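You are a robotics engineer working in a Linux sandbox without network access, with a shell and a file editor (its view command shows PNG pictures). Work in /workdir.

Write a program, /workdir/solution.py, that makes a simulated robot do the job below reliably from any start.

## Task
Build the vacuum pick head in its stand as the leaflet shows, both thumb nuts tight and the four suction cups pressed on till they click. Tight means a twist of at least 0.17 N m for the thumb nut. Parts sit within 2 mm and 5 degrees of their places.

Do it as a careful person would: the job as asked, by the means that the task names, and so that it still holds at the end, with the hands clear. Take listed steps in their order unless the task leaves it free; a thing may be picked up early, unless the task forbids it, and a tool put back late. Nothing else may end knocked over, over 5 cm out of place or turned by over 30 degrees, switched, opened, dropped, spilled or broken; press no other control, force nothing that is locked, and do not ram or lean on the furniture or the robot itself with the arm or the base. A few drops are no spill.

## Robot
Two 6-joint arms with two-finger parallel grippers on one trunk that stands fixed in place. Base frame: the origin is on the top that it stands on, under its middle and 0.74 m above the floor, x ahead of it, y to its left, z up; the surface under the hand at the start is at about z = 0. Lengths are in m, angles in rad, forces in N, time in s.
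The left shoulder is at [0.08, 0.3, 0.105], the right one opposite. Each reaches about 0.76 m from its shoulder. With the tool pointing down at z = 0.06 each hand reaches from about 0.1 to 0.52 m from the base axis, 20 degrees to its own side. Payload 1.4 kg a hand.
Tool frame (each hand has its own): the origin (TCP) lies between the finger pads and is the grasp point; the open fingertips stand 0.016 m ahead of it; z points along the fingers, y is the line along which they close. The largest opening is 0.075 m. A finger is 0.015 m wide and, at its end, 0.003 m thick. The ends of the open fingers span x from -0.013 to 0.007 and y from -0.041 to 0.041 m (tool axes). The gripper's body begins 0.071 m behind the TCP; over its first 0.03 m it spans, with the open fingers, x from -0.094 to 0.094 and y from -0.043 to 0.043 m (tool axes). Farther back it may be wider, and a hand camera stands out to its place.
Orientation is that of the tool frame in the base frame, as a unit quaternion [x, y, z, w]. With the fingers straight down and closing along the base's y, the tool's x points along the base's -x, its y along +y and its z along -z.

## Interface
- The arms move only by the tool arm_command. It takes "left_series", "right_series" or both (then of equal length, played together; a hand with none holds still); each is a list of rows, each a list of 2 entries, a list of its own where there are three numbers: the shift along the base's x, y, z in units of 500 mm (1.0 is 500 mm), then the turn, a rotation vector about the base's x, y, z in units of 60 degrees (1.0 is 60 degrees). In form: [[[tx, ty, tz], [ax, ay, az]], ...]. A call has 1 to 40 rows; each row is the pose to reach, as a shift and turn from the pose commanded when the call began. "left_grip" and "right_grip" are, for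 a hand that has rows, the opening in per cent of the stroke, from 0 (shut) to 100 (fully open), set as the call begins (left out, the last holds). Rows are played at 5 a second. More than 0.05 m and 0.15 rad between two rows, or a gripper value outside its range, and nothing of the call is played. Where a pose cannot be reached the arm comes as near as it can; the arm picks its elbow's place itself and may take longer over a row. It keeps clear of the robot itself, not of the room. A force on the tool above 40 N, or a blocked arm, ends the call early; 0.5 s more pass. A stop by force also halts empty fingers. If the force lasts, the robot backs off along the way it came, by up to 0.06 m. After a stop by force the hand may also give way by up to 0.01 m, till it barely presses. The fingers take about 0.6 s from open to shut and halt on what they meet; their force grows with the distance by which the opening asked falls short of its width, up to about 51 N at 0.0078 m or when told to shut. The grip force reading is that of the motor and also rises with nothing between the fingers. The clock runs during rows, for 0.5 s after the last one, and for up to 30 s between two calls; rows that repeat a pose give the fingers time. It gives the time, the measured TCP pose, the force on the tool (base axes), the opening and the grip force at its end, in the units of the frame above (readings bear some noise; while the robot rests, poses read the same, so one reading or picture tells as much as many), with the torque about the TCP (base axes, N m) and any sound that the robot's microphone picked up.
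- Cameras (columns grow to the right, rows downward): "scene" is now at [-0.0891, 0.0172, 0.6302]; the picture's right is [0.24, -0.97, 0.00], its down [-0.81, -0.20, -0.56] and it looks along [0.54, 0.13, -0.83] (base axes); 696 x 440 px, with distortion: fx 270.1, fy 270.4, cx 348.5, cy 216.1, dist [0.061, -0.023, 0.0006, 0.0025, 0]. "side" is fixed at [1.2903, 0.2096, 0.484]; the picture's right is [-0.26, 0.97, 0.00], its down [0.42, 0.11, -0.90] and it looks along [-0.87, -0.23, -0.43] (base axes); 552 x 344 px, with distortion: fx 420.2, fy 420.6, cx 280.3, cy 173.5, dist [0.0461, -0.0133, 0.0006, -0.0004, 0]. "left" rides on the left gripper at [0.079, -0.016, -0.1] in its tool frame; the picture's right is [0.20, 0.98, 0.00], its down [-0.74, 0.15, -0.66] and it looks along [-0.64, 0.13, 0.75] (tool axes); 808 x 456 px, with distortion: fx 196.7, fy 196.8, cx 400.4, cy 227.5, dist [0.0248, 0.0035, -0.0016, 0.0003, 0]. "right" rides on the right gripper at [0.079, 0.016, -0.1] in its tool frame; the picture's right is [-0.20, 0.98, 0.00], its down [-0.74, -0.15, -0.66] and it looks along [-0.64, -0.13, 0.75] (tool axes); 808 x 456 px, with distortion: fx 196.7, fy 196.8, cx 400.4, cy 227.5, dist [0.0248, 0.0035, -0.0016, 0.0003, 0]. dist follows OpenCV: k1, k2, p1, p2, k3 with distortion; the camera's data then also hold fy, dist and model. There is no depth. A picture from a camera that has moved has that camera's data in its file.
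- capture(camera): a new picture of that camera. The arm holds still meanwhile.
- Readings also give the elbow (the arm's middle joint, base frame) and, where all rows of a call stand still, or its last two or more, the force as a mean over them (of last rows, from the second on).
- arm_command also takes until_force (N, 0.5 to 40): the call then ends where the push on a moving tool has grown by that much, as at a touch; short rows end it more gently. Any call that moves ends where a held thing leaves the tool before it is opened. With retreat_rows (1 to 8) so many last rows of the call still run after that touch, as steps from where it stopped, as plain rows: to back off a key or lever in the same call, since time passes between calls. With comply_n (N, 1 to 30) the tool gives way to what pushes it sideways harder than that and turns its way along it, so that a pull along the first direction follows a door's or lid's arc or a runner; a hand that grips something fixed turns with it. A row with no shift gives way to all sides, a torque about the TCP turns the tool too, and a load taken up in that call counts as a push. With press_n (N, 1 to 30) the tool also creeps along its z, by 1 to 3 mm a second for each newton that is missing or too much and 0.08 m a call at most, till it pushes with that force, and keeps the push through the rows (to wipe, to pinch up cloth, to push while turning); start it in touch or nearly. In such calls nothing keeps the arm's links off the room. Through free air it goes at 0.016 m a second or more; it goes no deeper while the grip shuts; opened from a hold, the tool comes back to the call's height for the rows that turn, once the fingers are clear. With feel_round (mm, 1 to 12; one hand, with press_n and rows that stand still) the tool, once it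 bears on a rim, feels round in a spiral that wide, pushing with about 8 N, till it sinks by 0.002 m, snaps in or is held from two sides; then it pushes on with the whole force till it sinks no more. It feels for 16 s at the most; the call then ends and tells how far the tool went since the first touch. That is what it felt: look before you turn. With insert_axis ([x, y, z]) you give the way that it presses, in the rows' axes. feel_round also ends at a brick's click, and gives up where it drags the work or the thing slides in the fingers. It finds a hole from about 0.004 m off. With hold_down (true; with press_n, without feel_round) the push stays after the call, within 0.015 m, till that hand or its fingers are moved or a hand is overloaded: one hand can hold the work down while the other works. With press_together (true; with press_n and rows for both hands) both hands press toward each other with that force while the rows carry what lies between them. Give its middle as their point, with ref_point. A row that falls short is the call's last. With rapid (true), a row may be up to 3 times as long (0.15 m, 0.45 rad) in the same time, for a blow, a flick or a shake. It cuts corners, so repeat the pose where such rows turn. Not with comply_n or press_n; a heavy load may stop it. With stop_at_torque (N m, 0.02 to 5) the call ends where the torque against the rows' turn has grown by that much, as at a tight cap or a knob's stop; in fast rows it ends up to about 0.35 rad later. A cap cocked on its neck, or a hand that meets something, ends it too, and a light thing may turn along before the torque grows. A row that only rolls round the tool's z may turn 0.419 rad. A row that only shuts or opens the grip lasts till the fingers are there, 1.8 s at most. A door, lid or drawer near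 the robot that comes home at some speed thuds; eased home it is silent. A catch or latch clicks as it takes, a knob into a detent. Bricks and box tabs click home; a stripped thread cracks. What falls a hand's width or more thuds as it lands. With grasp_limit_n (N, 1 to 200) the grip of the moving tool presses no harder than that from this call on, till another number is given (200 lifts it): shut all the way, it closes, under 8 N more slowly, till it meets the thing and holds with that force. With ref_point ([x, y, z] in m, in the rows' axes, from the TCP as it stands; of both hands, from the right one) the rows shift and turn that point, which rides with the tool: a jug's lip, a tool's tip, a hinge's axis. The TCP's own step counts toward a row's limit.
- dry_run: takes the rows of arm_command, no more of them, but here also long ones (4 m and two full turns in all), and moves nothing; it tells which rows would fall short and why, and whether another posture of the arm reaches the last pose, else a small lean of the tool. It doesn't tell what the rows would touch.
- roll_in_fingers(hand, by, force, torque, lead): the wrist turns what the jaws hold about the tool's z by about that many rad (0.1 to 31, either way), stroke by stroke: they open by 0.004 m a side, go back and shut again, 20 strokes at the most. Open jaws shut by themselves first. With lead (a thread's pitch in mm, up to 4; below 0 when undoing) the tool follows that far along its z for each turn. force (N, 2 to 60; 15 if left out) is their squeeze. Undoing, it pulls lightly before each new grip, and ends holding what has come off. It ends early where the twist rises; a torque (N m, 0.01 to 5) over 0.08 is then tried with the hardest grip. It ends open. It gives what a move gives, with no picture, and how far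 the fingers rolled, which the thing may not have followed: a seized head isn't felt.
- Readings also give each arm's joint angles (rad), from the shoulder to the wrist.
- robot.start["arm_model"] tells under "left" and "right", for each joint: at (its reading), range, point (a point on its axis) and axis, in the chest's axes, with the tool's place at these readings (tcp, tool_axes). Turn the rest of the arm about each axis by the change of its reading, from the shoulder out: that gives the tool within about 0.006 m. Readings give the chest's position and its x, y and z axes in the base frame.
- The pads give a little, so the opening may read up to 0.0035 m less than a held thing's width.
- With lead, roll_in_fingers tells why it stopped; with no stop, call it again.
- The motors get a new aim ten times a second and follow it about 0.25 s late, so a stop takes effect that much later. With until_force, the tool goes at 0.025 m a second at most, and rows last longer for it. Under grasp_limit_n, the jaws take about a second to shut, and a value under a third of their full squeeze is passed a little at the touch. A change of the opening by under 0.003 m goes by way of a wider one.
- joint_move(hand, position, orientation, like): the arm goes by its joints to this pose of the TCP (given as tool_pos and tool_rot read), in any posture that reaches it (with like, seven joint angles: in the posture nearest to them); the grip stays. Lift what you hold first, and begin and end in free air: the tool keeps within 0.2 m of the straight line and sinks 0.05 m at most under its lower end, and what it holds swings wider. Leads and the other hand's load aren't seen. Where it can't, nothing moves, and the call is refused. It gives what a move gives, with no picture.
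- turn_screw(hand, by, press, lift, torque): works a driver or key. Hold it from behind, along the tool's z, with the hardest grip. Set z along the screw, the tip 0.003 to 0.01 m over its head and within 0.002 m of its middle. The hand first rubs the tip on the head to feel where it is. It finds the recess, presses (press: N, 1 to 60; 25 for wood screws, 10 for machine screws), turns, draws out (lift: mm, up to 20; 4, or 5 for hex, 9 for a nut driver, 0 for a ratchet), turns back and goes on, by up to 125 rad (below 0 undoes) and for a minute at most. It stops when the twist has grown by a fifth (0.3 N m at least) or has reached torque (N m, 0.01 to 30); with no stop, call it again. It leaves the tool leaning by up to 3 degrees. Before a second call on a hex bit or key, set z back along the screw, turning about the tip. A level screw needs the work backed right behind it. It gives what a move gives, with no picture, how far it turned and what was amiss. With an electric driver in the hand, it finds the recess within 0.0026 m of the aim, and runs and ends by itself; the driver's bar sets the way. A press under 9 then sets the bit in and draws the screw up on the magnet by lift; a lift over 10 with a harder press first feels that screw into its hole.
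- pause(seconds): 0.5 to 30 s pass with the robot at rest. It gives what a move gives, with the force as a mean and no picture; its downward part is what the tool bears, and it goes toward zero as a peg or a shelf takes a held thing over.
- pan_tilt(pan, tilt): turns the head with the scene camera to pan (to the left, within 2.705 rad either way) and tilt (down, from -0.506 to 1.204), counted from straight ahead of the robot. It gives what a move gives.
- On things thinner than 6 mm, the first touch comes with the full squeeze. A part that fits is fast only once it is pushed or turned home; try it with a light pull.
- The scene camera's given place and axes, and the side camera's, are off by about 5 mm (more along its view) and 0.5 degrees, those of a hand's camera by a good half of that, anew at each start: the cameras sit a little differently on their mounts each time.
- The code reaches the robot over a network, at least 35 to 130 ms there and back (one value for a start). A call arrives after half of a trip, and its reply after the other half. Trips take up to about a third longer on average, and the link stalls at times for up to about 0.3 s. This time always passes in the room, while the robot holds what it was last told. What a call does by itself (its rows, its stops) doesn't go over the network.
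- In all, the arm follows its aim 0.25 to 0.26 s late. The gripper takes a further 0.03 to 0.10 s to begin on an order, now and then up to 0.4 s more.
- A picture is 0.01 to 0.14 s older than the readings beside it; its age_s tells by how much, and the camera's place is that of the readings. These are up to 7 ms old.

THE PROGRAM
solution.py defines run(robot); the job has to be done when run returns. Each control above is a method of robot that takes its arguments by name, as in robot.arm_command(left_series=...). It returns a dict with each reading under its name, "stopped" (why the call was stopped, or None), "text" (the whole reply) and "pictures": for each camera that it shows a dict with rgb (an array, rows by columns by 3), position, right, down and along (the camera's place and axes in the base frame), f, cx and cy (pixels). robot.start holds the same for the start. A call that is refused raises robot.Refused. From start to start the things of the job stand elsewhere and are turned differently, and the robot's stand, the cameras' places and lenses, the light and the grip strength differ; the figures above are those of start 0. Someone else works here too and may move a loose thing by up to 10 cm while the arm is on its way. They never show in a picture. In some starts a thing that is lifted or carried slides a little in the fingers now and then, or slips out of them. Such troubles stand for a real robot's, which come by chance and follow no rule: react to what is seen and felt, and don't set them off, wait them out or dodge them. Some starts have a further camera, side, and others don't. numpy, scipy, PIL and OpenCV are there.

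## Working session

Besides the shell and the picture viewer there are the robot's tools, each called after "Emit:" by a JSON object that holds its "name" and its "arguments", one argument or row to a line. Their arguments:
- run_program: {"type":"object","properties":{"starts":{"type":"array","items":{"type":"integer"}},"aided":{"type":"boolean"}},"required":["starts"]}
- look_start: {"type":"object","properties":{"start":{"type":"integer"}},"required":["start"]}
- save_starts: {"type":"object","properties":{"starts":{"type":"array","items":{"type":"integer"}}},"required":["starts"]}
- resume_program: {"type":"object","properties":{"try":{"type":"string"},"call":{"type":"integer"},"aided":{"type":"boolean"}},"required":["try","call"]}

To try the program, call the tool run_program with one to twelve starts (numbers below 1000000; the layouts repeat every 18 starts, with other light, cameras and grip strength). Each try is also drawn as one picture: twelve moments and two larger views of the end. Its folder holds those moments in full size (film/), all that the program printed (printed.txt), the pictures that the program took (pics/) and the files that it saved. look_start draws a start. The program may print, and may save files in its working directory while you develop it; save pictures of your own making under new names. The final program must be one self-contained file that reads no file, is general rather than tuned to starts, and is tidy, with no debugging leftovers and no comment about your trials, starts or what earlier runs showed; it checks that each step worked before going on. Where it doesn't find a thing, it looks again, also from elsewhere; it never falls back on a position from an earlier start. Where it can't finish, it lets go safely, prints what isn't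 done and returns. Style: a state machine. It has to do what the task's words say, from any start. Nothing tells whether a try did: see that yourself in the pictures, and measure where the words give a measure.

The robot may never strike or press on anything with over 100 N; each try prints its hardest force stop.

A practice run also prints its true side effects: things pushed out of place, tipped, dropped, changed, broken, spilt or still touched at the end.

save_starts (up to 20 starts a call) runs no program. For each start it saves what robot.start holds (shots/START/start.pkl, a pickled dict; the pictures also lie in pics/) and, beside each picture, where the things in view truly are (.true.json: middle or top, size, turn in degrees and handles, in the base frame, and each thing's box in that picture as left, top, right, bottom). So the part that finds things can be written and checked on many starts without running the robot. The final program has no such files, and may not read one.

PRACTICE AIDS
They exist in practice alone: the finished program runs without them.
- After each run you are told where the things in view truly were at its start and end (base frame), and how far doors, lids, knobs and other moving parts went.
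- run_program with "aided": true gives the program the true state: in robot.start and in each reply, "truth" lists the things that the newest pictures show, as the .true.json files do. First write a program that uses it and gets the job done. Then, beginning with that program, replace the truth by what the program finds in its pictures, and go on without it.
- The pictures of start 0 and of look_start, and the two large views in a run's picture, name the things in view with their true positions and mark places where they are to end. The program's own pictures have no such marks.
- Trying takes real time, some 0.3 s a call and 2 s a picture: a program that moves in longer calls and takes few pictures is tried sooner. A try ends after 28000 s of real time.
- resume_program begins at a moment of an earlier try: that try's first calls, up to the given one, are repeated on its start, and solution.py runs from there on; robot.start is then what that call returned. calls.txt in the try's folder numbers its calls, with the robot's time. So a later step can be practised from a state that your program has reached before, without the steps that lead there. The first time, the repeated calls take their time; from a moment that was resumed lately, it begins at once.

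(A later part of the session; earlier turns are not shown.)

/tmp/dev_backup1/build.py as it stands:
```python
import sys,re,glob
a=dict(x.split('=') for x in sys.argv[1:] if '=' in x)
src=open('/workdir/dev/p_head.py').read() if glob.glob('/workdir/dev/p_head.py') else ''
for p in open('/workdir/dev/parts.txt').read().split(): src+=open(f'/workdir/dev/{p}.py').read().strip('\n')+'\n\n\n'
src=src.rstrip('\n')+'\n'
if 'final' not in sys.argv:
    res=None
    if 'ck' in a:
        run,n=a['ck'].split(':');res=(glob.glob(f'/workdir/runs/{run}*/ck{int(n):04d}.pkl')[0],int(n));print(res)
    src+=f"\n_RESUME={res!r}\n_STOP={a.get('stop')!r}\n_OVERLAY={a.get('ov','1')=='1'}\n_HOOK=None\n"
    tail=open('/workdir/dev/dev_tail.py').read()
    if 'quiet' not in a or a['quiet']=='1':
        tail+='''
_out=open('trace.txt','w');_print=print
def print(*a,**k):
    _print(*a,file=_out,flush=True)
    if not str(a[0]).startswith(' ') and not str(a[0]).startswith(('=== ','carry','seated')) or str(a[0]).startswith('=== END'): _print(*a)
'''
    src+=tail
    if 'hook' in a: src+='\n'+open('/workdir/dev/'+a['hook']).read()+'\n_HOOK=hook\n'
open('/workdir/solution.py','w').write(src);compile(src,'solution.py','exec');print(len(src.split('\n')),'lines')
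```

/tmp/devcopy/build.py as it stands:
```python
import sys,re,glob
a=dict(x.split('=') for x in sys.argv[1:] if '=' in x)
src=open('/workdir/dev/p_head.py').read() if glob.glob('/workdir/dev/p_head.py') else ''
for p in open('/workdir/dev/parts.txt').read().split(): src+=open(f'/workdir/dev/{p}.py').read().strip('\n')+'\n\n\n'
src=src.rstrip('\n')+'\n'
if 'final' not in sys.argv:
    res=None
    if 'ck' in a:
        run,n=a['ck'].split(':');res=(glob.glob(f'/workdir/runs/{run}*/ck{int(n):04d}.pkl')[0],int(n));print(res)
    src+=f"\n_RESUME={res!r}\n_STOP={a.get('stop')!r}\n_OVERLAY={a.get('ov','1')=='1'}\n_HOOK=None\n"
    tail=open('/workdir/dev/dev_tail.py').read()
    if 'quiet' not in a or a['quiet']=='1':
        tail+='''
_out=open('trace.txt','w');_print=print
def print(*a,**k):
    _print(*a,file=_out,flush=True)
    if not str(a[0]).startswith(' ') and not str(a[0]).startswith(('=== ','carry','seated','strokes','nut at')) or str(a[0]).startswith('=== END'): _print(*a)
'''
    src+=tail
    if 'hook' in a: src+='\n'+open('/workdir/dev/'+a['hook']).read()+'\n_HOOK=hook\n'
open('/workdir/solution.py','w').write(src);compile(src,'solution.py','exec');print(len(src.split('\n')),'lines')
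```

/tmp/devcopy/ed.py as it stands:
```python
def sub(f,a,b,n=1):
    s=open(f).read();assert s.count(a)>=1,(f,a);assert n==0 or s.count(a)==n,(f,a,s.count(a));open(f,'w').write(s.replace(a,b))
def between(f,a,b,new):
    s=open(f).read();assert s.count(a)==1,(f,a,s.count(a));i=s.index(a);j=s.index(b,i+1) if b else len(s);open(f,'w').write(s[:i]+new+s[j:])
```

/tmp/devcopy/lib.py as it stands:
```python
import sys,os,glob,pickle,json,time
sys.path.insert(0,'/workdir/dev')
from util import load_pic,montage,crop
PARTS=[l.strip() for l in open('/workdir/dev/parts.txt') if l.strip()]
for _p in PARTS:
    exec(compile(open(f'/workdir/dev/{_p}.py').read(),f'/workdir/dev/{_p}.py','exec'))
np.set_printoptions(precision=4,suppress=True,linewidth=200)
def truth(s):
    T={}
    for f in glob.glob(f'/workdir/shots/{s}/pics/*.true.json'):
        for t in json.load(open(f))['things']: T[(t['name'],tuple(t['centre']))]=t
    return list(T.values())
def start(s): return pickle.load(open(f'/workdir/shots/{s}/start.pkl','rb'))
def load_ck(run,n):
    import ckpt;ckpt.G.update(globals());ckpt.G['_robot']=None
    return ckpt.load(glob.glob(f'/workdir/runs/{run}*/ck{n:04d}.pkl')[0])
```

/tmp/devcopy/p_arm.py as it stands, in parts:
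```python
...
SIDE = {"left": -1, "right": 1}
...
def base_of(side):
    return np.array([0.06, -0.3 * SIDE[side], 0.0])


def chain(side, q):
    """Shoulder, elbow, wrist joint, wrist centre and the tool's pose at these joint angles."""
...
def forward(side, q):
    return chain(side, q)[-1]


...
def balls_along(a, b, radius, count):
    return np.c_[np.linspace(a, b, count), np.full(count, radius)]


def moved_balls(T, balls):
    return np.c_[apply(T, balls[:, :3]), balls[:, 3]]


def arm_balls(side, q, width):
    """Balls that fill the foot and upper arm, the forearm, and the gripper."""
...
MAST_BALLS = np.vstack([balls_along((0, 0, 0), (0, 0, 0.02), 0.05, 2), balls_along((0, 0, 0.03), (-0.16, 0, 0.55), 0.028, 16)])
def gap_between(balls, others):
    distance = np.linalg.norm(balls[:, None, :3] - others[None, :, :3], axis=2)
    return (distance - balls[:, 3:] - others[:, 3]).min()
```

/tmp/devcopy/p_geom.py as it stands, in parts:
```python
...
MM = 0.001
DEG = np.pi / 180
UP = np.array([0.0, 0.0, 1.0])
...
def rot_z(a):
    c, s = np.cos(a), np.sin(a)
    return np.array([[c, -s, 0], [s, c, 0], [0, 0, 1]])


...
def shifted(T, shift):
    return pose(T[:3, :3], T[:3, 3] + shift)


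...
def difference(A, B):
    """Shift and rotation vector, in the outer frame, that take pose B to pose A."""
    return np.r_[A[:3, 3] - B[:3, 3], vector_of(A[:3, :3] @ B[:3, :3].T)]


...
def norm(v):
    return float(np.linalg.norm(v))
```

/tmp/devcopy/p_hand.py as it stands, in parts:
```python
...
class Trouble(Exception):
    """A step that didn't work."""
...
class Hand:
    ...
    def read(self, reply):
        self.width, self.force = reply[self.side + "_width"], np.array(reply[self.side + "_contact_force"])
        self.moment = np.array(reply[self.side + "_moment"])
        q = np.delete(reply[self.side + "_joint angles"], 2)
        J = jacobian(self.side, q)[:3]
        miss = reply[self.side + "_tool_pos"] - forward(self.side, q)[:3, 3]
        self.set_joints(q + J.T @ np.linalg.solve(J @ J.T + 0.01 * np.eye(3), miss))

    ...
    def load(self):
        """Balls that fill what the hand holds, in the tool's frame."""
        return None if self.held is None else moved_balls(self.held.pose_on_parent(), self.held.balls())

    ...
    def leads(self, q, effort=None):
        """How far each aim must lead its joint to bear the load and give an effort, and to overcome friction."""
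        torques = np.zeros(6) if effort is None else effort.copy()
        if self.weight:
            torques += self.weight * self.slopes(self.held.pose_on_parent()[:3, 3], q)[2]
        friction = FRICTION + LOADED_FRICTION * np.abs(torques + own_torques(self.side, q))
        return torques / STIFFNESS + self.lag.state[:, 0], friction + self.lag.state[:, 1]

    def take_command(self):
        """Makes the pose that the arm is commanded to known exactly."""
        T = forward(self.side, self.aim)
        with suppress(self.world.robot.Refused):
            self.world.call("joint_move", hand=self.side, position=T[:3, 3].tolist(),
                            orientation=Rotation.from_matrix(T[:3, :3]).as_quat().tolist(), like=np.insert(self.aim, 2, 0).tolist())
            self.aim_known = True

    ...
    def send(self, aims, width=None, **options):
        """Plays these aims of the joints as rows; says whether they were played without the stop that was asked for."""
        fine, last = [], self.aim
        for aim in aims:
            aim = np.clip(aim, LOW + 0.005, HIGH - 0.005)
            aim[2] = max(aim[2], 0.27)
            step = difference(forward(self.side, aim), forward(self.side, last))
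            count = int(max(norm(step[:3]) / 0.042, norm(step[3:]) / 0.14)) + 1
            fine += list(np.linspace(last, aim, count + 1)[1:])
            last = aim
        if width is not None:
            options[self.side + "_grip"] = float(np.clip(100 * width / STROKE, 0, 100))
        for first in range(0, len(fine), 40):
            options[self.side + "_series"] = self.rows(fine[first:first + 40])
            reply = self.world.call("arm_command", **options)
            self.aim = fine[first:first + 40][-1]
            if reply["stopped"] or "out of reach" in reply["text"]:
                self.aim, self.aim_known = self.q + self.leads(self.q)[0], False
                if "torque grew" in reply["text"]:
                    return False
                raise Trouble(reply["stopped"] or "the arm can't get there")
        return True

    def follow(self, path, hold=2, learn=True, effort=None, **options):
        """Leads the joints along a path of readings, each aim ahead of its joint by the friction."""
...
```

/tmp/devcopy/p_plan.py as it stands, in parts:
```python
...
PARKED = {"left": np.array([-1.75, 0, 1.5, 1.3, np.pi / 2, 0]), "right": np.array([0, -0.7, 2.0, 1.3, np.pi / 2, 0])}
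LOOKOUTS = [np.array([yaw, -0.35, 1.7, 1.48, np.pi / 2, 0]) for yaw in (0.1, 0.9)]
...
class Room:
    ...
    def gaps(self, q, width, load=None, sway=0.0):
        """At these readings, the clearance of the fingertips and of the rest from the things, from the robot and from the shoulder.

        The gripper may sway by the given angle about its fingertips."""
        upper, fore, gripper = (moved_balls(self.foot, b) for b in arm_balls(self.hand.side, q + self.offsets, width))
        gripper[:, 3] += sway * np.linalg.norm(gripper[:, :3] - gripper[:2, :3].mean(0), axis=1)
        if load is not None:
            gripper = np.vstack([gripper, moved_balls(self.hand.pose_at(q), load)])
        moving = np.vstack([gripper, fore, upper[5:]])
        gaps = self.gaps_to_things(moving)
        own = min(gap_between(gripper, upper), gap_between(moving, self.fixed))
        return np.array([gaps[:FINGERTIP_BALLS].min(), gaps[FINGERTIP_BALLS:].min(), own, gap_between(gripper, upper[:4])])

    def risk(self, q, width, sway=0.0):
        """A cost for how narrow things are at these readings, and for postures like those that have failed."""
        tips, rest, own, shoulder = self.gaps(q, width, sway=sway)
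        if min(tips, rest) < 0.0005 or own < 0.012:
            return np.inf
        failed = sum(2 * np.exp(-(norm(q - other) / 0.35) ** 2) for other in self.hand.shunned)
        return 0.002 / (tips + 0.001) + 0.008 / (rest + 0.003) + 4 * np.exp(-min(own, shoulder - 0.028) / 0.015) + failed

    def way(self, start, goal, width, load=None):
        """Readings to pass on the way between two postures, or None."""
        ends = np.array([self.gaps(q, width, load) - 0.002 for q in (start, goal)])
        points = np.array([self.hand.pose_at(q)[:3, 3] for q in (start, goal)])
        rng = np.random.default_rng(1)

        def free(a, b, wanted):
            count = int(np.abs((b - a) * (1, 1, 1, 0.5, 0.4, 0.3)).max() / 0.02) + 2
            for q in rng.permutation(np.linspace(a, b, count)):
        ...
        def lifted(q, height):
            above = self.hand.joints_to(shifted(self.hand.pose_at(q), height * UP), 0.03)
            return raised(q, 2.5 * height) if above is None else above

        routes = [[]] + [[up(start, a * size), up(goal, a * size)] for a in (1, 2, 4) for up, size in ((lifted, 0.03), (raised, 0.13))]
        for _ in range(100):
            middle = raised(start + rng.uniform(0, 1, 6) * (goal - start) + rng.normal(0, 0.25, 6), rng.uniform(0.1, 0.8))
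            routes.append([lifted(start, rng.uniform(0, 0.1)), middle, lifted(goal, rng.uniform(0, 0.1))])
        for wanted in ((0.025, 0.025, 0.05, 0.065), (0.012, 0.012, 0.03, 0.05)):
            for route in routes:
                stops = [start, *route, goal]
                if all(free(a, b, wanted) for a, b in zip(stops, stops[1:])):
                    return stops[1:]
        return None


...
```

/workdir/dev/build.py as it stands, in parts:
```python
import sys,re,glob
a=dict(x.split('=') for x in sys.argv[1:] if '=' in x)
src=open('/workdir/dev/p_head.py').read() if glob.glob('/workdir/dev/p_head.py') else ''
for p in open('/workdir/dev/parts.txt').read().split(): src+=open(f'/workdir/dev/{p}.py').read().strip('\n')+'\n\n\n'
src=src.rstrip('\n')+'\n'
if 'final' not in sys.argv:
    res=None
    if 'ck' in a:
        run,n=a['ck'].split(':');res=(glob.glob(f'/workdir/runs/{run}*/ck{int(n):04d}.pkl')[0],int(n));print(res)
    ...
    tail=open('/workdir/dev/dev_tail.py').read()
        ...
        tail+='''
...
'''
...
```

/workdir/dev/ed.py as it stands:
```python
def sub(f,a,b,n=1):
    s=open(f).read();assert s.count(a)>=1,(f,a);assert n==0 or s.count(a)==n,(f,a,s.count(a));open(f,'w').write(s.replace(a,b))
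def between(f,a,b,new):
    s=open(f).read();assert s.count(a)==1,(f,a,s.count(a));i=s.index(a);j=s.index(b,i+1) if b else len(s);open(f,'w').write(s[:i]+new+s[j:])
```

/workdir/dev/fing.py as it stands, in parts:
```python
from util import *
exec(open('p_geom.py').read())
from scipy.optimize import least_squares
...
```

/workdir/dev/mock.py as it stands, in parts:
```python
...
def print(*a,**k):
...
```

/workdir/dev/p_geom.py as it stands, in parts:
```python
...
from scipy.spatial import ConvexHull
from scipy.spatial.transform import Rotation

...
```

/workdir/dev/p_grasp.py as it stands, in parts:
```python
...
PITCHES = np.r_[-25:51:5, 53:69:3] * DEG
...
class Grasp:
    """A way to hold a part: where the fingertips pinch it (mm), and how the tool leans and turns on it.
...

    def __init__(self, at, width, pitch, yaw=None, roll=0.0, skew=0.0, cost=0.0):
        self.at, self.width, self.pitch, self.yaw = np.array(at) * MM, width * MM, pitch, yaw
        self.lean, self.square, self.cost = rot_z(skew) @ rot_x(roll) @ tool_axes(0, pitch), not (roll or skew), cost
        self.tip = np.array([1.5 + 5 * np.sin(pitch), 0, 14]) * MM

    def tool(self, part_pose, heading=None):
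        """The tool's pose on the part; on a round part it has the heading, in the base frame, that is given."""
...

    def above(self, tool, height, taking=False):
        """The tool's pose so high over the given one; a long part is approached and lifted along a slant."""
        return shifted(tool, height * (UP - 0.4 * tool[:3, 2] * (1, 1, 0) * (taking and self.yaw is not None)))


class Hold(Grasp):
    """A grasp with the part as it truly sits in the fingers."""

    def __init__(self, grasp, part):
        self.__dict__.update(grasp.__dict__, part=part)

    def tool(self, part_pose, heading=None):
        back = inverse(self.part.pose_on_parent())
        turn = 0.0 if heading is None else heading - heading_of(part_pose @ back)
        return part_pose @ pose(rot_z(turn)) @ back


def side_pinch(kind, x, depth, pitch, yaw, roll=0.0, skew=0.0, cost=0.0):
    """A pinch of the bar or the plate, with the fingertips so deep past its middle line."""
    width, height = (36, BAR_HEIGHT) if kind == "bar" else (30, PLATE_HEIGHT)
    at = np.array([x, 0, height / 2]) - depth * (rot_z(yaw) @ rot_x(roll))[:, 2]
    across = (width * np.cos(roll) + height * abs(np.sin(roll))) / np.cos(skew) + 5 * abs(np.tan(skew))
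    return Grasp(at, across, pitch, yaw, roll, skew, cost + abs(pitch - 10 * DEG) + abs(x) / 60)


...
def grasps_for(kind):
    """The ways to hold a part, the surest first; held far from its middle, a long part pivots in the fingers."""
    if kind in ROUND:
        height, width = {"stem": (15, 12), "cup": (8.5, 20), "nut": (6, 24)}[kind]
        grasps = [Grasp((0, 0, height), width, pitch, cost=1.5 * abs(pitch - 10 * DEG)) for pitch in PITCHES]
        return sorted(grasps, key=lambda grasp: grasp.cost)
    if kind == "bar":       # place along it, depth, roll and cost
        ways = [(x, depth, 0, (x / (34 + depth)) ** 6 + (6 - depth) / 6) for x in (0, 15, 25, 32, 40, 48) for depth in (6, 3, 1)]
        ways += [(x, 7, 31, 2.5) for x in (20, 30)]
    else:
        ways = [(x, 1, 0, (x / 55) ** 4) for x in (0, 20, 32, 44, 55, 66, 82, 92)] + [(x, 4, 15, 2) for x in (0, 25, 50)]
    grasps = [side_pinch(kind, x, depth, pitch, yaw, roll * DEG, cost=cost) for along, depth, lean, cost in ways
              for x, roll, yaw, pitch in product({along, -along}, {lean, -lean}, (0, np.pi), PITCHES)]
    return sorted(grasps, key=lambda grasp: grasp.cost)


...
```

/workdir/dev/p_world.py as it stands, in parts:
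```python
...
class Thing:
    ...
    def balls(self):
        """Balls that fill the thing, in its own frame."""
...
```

```bash
cd /workdir/dev; cat > /tmp/e1.py <<'EOF'
exec(open('/workdir/dev/ed.py').read())
s=open('p_arm.py').read()
s+='''

def rods(*specs):
    """Balls that fill rods, each given by its two ends and its radius in millimetres."""
    return MM * np.vstack([balls_along(a, b, radius, int(norm(np.subtract(a, b)) / 15) + 2) for a, b, radius in specs])


# The shapes by which the robot keeps its gripper from the arms' feet and from the mast.
GUARDED_GRIPPER = rods(*[((3, 16 * s, 11), (2.5, 43 * s, -67), 20.5) for s in (-1, 1)], ((-5, -21.5, 15), (-5, 21.5, 15), 16.5),
                       *[((-18, 20 * s, -6), (-68, 43 * s, -70), 22) for s in (-1, 1)], ((-92, 40, -64), (-76, -37, -44), 19.5),
                       ((-108, -20, -126), (91, 19, -110), 25), ((-32, 32, -69), (-37, -9, -195), 31.5))
GUARDED_BODY = rods(*[((61, y - 71, 41), (61, y + 71, 41), 29.5) for y in (-300, 300)], ((0, 0, 29), (0, 0, 30), 39.5),
                    *[((60, y, 91), (60, y, 134), 49) for y in (-300, 300)], ((34, 0, 0), (-163, 0, 500), 12))


def freedom(side, q):
    """How far the arm is from the postures that the robot refuses: near its body, or with the wrist over the arm's foot."""
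    _, elbow, wrist, centre, T = chain(side, q)
    arm = np.vstack([moved_balls(T, GUARDED_GRIPPER * (1, SIDE[side], 1, 1)), balls_along(elbow, wrist, 0.04, 10)])
    return min(gap_between(arm, GUARDED_BODY), (centre - base_of(side)) @ rot_z(SIDE[side] * q[0])[:, 0] - 0.04)
'''
s=s.replace('''    distance = np.linalg.norm(balls[:, None, :3] - others[None, :, :3], axis=2)
    return (distance - balls[:, 3:] - others[:, 3]).min()''','''    return (cdist(balls[:, :3], others[:, :3]) - balls[:, 3:] - others[:, 3]).min()''')
open('p_arm.py','w').write(s)
sub('p_geom.py','from scipy.spatial.transform','from scipy.spatial.distance import cdist\nfrom scipy.spatial.transform')
sub('p_plan.py','from the things, from the robot and from the shoulder.','from the things and from the robot, and the freedom.')
sub('p_plan.py','gap_between(gripper, upper[:4])])','freedom(self.hand.side, q)])')
between('p_plan.py','        tips, rest, own, shoulder = ','    def way(','''        tips, rest, own, free = self.gaps(q, width, sway=sway)
        if min(tips, rest, free) < 0.0005 or own < 0.008:
            return np.inf
        failed = sum(5 * np.exp(-(norm(q - other) / 0.45) ** 2) for other in self.hand.shunned)
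        return 0.002 / (tips + 0.001) + 0.008 / (rest + 0.003) + 4 * np.exp(-own / 0.015) + 4 * np.exp(-free / 0.009) + failed

''')
sub('p_plan.py','((0.025, 0.025, 0.05, 0.065), (0.012, 0.012, 0.03, 0.05))','((0.025, 0.025, 0.05, 0.035), (0.012, 0.012, 0.03, 0.02))')
sub('p_grasp.py','def __init__(self, at, width, pitch, yaw=None, roll=0.0, skew=0.0, cost=0.0):\n        self.at, self.width, self.pitch, self.yaw = np.array(at) * MM, width * MM, pitch, yaw',
 'def __init__(self, at, width, pitch, yaw=None, roll=0.0, skew=0.0, slant=0.0, cost=0.0):\n        self.at, self.width, self.pitch, self.yaw, self.slant = np.array(at) * MM, width * MM, pitch, yaw, slant')
between('p_grasp.py','        """The tool\'s pose so high over the given one;','\n\nclass Hold','''        """The tool's pose so high over the given one; a part that stands in no hole is approached and lifted along a slant."""
        return shifted(tool, height * (UP - self.slant * taking * tool[:3, 2] * (1, 1, 0)))
''')
sub('p_grasp.py','roll, skew, cost + abs(pitch - 10 * DEG)','roll, skew, 0.4, cost + abs(pitch - 10 * DEG)')
sub('p_grasp.py','grasps = [Grasp((0, 0, height), width, pitch, cost=1.5 * abs(pitch - 10 * DEG)) for pitch in PITCHES]',
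 '''grasps = [Grasp((0, 0, height + higher), width, pitch, slant=slant, cost=1.5 * abs(pitch - 10 * DEG) + extra) for pitch in PITCHES
                  for higher, slant, extra in ([(0, 0, 0), (0, 1.5, 0.3), (3, 1.5, 1)] if kind == "nut" else [(0, 0, 0)])]''')
EOF
python3 /tmp/e1.py
cat > t_free.py <<'EOF'
exec(open('/workdir/dev/lib.py').read())
B,FREE=pickle.load(open('bound.pkl','rb'));B=[b for b in B if 'body' in b[2]]
t=time.time();e=np.array([freedom('left',b[1]) for b in B]);print((time.time()-t)/len(B),np.percentile(e*1000,[1,5,25,50,75,95,99]).round(1))
e=np.array([freedom('right',b[1]) for b in B]);print(np.percentile(e*1000,[1,5,25,50,75,95,99]).round(1))
for s in SIDE: print(freedom(s,PARKED[s]),[freedom(s,q) for q in LOOKOUTS])
own=[]
for b in B:
    u,f,g=arm_balls('left',b[1],.036);fixed=np.vstack([MAST_BALLS,*arm_balls('right',PARKED['right'],.036)])
    own.append(min(gap_between(g,u),gap_between(np.vstack([g,f,u[5:]]),fixed)))
print('own at boundary',np.percentile(np.array(own)*1000,[1,5,25,50,75,95,99]).round(1))
EOF
python3 t_free.py; python3 - <<'EOF'
import os,time
EOF
(OMP_NUM_THREADS=1 python3 mock.py 0 1 2 3 4 5 6 7 8 > /tmp/m0 2>&1 &) ; (OMP_NUM_THREADS=1 python3 mock.py 9 14 10 11 12 13 15 16 17 > /tmp/m1 2>&1 &); sleep 420; cat /tmp/m0 /tmp/m1
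```

```text
0.0003437495000154069 [-13.4  -6.9  -1.3  -0.1   1.1   6.1  19.6]
[-13.4  -6.9  -1.3  -0.1   1.1   6.1  19.6]
0.14684952830141507 [np.float64(0.10575323751683795), np.float64(0.10575323751683795)]
0.04453716735582551 [np.float64(0.10575323751683795), np.float64(0.10575323751683795)]
own at boundary [-7.2  1.4  7.6 11.9 32.  54.7 64.4]
0: bal13.0p62[30 4 5]* bal13.0p62[30 4 5]* stl2.5p45 stl2.4p45 stl2.2p40 stl2.2p35 pll7.3p50[25 1 0]* nul2.1p25 Tlp20:160^3 nul4.1p45 Tlp45:30^10 Tlp20:160^3 cul2.8p50 cul2.5p45 cul2.4p40 cul2.4p35 END finish cpu69 move1153 looks158
1: bar8.0p59[40 0 5] bar8.0p59[40 0 5] stl2.6p45 stl2.6p45 stl2.3p45 stl2.2p40 stl2.6p35 pll10.9p53[92 0 3]*SHIFT(was inf) pll6.0p53[55 0 3] nul2.1p25 Tlp20:160^3 nul4.2p45 Tlp45:30^10 Tlp20:160^3 cul2.9p50 cul2.6p45 cul2.5p40 cul2.1p35 END finish cpu63 move1186 looks163
2: bal4.7p50[0 0 5] bal4.7p50[0 0 5] stl1.7p20 stl2.0p35 stl2.0p35 stl1.9p25 pll6.4p56[20 0 3] nul1.9p10 Tlp10:170^3 nul4.4p-20 Tlp10:170^3 Tlp10:170^3 cul1.7p15 cul1.8p15 cul1.8p10 cul1.6p10 END finish cpu40 move883 looks156
3: bal3.2p45[0 0 5] bal3.2p45[0 0 5] stl1.7p20 stl2.0p35 stl2.0p35 stl1.9p25 pll2.7p30[0 0 3] nul1.9p10 Tlp10:170^3 nul2.5p10 Tlp10:170^3 Tlp10:170^3 cul1.8p15 cul1.8p15 cul1.8p10 cul1.6p10 END finish cpu28 move878 looks156
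4: bal2.7p40[0 0 5] bal2.7p40[0 0 5] stl1.8p20 stl2.0p20 stl1.9p20 stl1.9p25 pll2.3p25[0 0 3] nul1.8p10 Tlp10:170^3 nul2.8p10 Tlp10:170^3 Tlp10:170^3 cul1.7p15 cul1.8p15 cul1.8p10 cul1.6p10 END finish cpu26 move880 looks156
5: bal3.2p45[0 0 5] bal3.2p45[0 0 5] stl1.8p20 stl2.0p20 stl2.0p15 stl1.8p20 pll2.6p25[0 0 3] nul1.9p10 Tlp10:170^3 nul2.8p30 Tlp10:170^3 Tlp10:170^3 cul1.7p15 cul1.8p15 cul1.7p10 cul1.6p10 END finish cpu36 move877 looks156
6: bar9.9p65[40 0 5] bar9.9p65[40 0 5] stl2.5p50 stl2.5p50 stl2.4p45 stl2.2p40 stl2.1p35 pll5.6p53[44 0 3] nul2.2p25 Tlp20:160^3 nul4.1p45 Tlp45:30^10 Tlp20:160^3 cul2.8p50 cul2.6p45 cul2.5p40 cul2.7p35 END finish cpu59 move1173 looks159
9: bal1.2p10[0 0 5] bal1.2p10[0 0 5] str1.9p25 str1.9p25 str1.9p25 str1.8p15 str1.6p15 pll1.8p10[0 0 3] nur1.8p10 Tlp5:170^3 nur7.2p-25 Tlp5:170^3 Tlp5:170^3 cur2.1p25 cur2.1p20 cur2.1p15 cur1.9p10 END finish cpu136 move973 looks156
14: bal1.2p10[0 0 5] bal1.2p10[0 0 5] str1.9p30 str1.9p30 str1.9p30 str1.8p20 str1.6p15 pll2.7p5[-20  0  3] nur3.1p-15 Tlp5:170^3 nul5.3p45 Tlp5:170^3 Tlp5:170^3 cul2.0p20 cur2.0p20 cur1.9p15 cur1.7p10 END finish cpu118 move940 looks157
10: bar8.4p62[40 0 5] bar8.4p62[40 0 5] stl2.8p45 stl2.8p45 stl2.6p45 stl2.4p40 stl2.2p30 pll9.6p50[92 0 3]*SHIFT(was inf) pll4.5p53[20 0 3] nul2.1p30 Tlp20:160^3 nul4.0p45 Tlp45:30^10 Tlp20:160^3 cul2.8p50 cul2.6p45 cul2.4p40 cul2.2p35 END finish cpu63 move1182 looks163
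11: bal10.9p56[20 -4 5]* bal10.9p56[20 -4 5]* stl2.2p35 stl2.1p35 stl2.1p30 stl2.6p20 pll3.5p50[20 0 3] nul1.9p10 Tlp10:170^3 nul3.0p40 Tlp35:90^7 Tlp10:170^3 cul2.4p35 cul2.2p30 cul2.1p25 cul1.8p20 END finish cpu46 move928 looks156
12: bal5.2p30[20 4 5]* bal5.2p30[20 4 5]* stl1.8p25 stl2.0p35 stl2.0p25 stl1.9p20 pll2.1p20[0 0 3] nul1.8p10 Tlp10:170^3 nul2.1p10 Tlp10:170^3 Tlp10:170^3 cul1.7p15 cul1.8p15 cul1.8p10 cul1.6p10 END finish cpu35 move874 looks156
```

```bash
sleep 100; tail -n 2 /tmp/m0; tail -n 4 /tmp/m1; ps aux | grep mock | head -3
```

```text
7: bal4.7p25[20 4 5]* bal4.7p25[20 4 5]* stl1.7p30 stl1.8p25 stl1.8p20 stl1.6p15 pll2.5p35[0 0 3] nul5.0p-15 Tlp5:170^3 nul5.7p-10 Tlp5:170^3 Tlp5:170^3 cul1.5p10 cul1.7p10 cul1.6p10 cul2.5p30 END finish cpu104 move916 looks155
8: bal5.6p35[20 4 5]* bal5.6p35[20 4 5]* stl1.8p20 stl2.0p20 stl2.0p20 stl1.9p30 pll2.3p25[0 0 3] nul2.1p0 Tlp10:170^3 nul2.1p10 Tlp10:170^3 Tlp10:170^3 cul1.7p15 cul1.8p15 cul1.8p10 cul1.7p10 END finish cpu40 move883 looks156
12: bal5.2p30[20 4 5]* bal5.2p30[20 4 5]* stl1.8p25 stl2.0p35 stl2.0p25 stl1.9p20 pll2.1p20[0 0 3] nul1.8p10 Tlp10:170^3 nul2.1p10 Tlp10:170^3 Tlp10:170^3 cul1.7p15 cul1.8p15 cul1.8p10 cul1.6p10 END finish cpu35 move874 looks156
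13: bal1.2p10[0 0 5] bal1.2p10[0 0 5] str1.9p25 str1.9p25 str2.0p25 str1.9p15 str1.6p15 pll1.8p10[0 0 3] nur1.9p10 Tlp5:170^3 nul3.2p20 Tlp5:170^3 Tlp5:170^3 cul1.9p20 cur2.0p20 cur1.9p15 cur1.8p10 END finish cpu40 move944 looks157
15: bal4.1p50[0 0 5] bal4.1p50[0 0 5] stl2.0p25 stl2.1p35 stl2.0p20 stl1.8p20 pll2.6p35[0 0 3] nul1.8p10 Tlp10:170^3 nul3.4p30 Tlp10:170^3 Tlp10:170^3 cul1.7p15 cul1.8p15 cul1.8p10 cul1.8p10 END finish cpu34 move878 looks156
16: bal13.8p65[30 4 5]* bal13.8p65[30 4 5]* stl2.2p35 stl2.1p35 stl2.0p35 stl1.9p30 pll2.9p40[0 0 3] nul1.8p10 Tlp10:170^3 nul3.0p40 Tlp35:90^7 Tlp10:170^3 cul2.4p35 cul2.2p30 cul2.1p25 cul2.0p20 END finish cpu56 move926 looks156
agent    23667  0.0  0.0   4320  2656 ?        S    05:11   0:00 grep mock
```

```bash
cd /workdir/dev; cat > /tmp/e1.py <<'EOF'
exec(open('/workdir/dev/ed.py').read())
between('p_hand.py','''                self.aim, self.aim_known = self.q + self.leads(self.q)[0], False''','''        return True

    def follow''','''                short = norm(difference(forward(self.side, fine[-1]), forward(self.side, self.q))[:3])
                self.aim, self.aim_known = self.q + self.leads(self.q)[0], False
                if "torque grew" in reply["text"]:
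                    return False
                if reply["stopped"] or short > 0.01 or "stop_at_torque" in options:
                    raise Trouble(reply["stopped"] or "the arm can't get there")
                self.take_command()
                return False
''')
sub('p_hand.py','says whether they were played without the stop that was asked for."""','says whether to their end, and not to the torque asked for or a little short."""')
EOF
python3 /tmp/e1.py; cat t_survey2.py; cat /tmp/m1 | tail -1; (OMP_NUM_THREADS=1 timeout 280 python3 t_survey2.py 0 > /tmp/s0 2>&1 &); OMP_NUM_THREADS=1 timeout 280 python3 t_survey2.py 1 > /tmp/s1 2>&1; sleep 5; cat /tmp/s0 /tmp/s1 | cut -c1-200
```

```text
exec(open('/workdir/dev/lib.py').read())
NAME={'leaflet':'leaflet','plate rest':'keeper plate','bar rest':'vacuum bar','block':'stem block','board':'peg board','nut':'thumb nut','stand':'x'}
R={};jobs=[]
if sys.argv[1]=='runs':
  for d in sorted(glob.glob('/workdir/runs/02[01]_*')+glob.glob('/workdir/runs/019_*')):
    f=sorted(glob.glob(d+'/pics/*scene.png'));L=pickle.load(open(d+'/log.pkl','rb'))
    jobs.append((int(d.split('start')[1]),load_pic(f[-1]),[l[3] for l in L if l[1]=='pan_tilt'][0],None))
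else:
  for s in sorted(int(x) for x in os.listdir('/workdir/shots'))[int(sys.argv[1])::2]:
    if os.path.exists(f'/workdir/shots/{s}/start.pkl'): d=start(s);jobs.append((s,d['pictures']['scene'],d,json.load(open(f'/workdir/shots/{s}/pics/000_scene.true.json'))['things']))
for s,p,rep,seen in jobs:
    view=View(p);TT=truth(s%18)
    for side in SIDE: view.hide_balls(moved_balls(inverse(view.told),np.vstack(arm_balls(side,np.delete(rep[side+'_joint angles'],2),.075))))
    view.hide_balls(moved_balls(inverse(view.told),MAST_BALLS));o=Overview(view,lambda x:view.told,[],None)
    for kind in ("leaflet", "stand", "plate rest", "board", "block", "bar rest", "nut","nut"):
        sure,T=o.find(kind,LOADS[kind]);e=[norm(T[:2,3]-t['centre'][:2]) for t in TT if t['name']==NAME[kind]]
        ok=(min(e)<.045) if e else sure>1.3
        R.setdefault(kind+(' ok' if ok else ' WRONG'),[]).append((round(sure,2),s))
        if ok or kind=='leaflet':
            for k,L in [(kind,pose())]+LOADS[kind]: o.cover(SHAPES[k],T@L)
    for kind in ("stand", "plate rest", "board", "block", "bar rest", "nut"): R.setdefault(kind+' WRONG',[]).append((round(o.find(kind,LOADS[kind])[0],2),s))
for k,v in sorted(R.items()): print(k,len(v),' '.join(f'{a}({b})' for a,b in sorted(v,reverse='WRONG' in k)[:6]))
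16: bal13.8p65[30 4 5]* bal13.8p65[30 4 5]* stl2.2p35 stl2.1p35 stl2.0p35 stl1.9p30 pll2.9p40[0 0 3] nul1.8p10 Tlp10:170^3 nul3.0p40 Tlp35:90^7 Tlp10:170^3 cul2.4p35 cul2.2p30 cul2.1p25 cul2.0p20 END finish cpu56 move926 looks156
```

```bash
cd /workdir/dev; ps aux | grep -E "mock|survey" | head; cat /tmp/m1 | tail -2 | cut -c1-250; ls /workdir/shots | wc -l
```

```text
agent    23761  0.0  0.0   4320  2636 ?        S    05:16   0:00 grep -E mock|survey
16: bal13.8p65[30 4 5]* bal13.8p65[30 4 5]* stl2.2p35 stl2.1p35 stl2.0p35 stl1.9p30 pll2.9p40[0 0 3] nul1.8p10 Tlp10:170^3 nul3.0p40 Tlp35:90^7 Tlp10:170^3 cul2.4p35 cul2.2p30 cul2.1p25 cul2.0p20 END finish cpu56 move926 looks156
17: bal9.2p50[20 4 5]* bal9.2p50[20 4 5]* stl1.7p20 stl2.0p35 stl2.0p35 stl1.9p25 pll2.1p15[0 0 3] nul1.7p10 Tlp10:170^3 nul2.3p10 Tlp10:170^3 Tlp10:170^3 cul1.7p15 cul1.8p15 cul1.8p10 cul1.7p10 END finish cpu40 move880 looks156
55
```

```bash
cd /workdir/dev; python3 build.py && mkdir -p old/v26 && cp p_*.py old/v26/ && python3 -m pyflakes ../solution.py 2>/dev/null | head; tail -3 ../solution.py | cut -c1-150; grep -n "^_RESUME\|^_HOOK\|^_STOP\|^_OVERLAY" ../solution.py; df -h /workdir | tail -1; (OMP_NUM_THREADS=1 nice -n 19 python3 t_survey2.py 0 > /tmp/s0 2>&1 &)
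```

```text
2286 lines
def print(*a,**k):
    _print(*a,file=_out,flush=True)
    if not str(a[0]).startswith(' ') and not str(a[0]).startswith(('=== ','carry','seated','strokes','nut at')) or str(a[0]).startswith('=== END'): _p
2205:_RESUME=None
2206:_STOP=None
2207:_OVERLAY=True
2208:_HOOK=None
/dev/vda        252G  4.0G   78G   5% /
```

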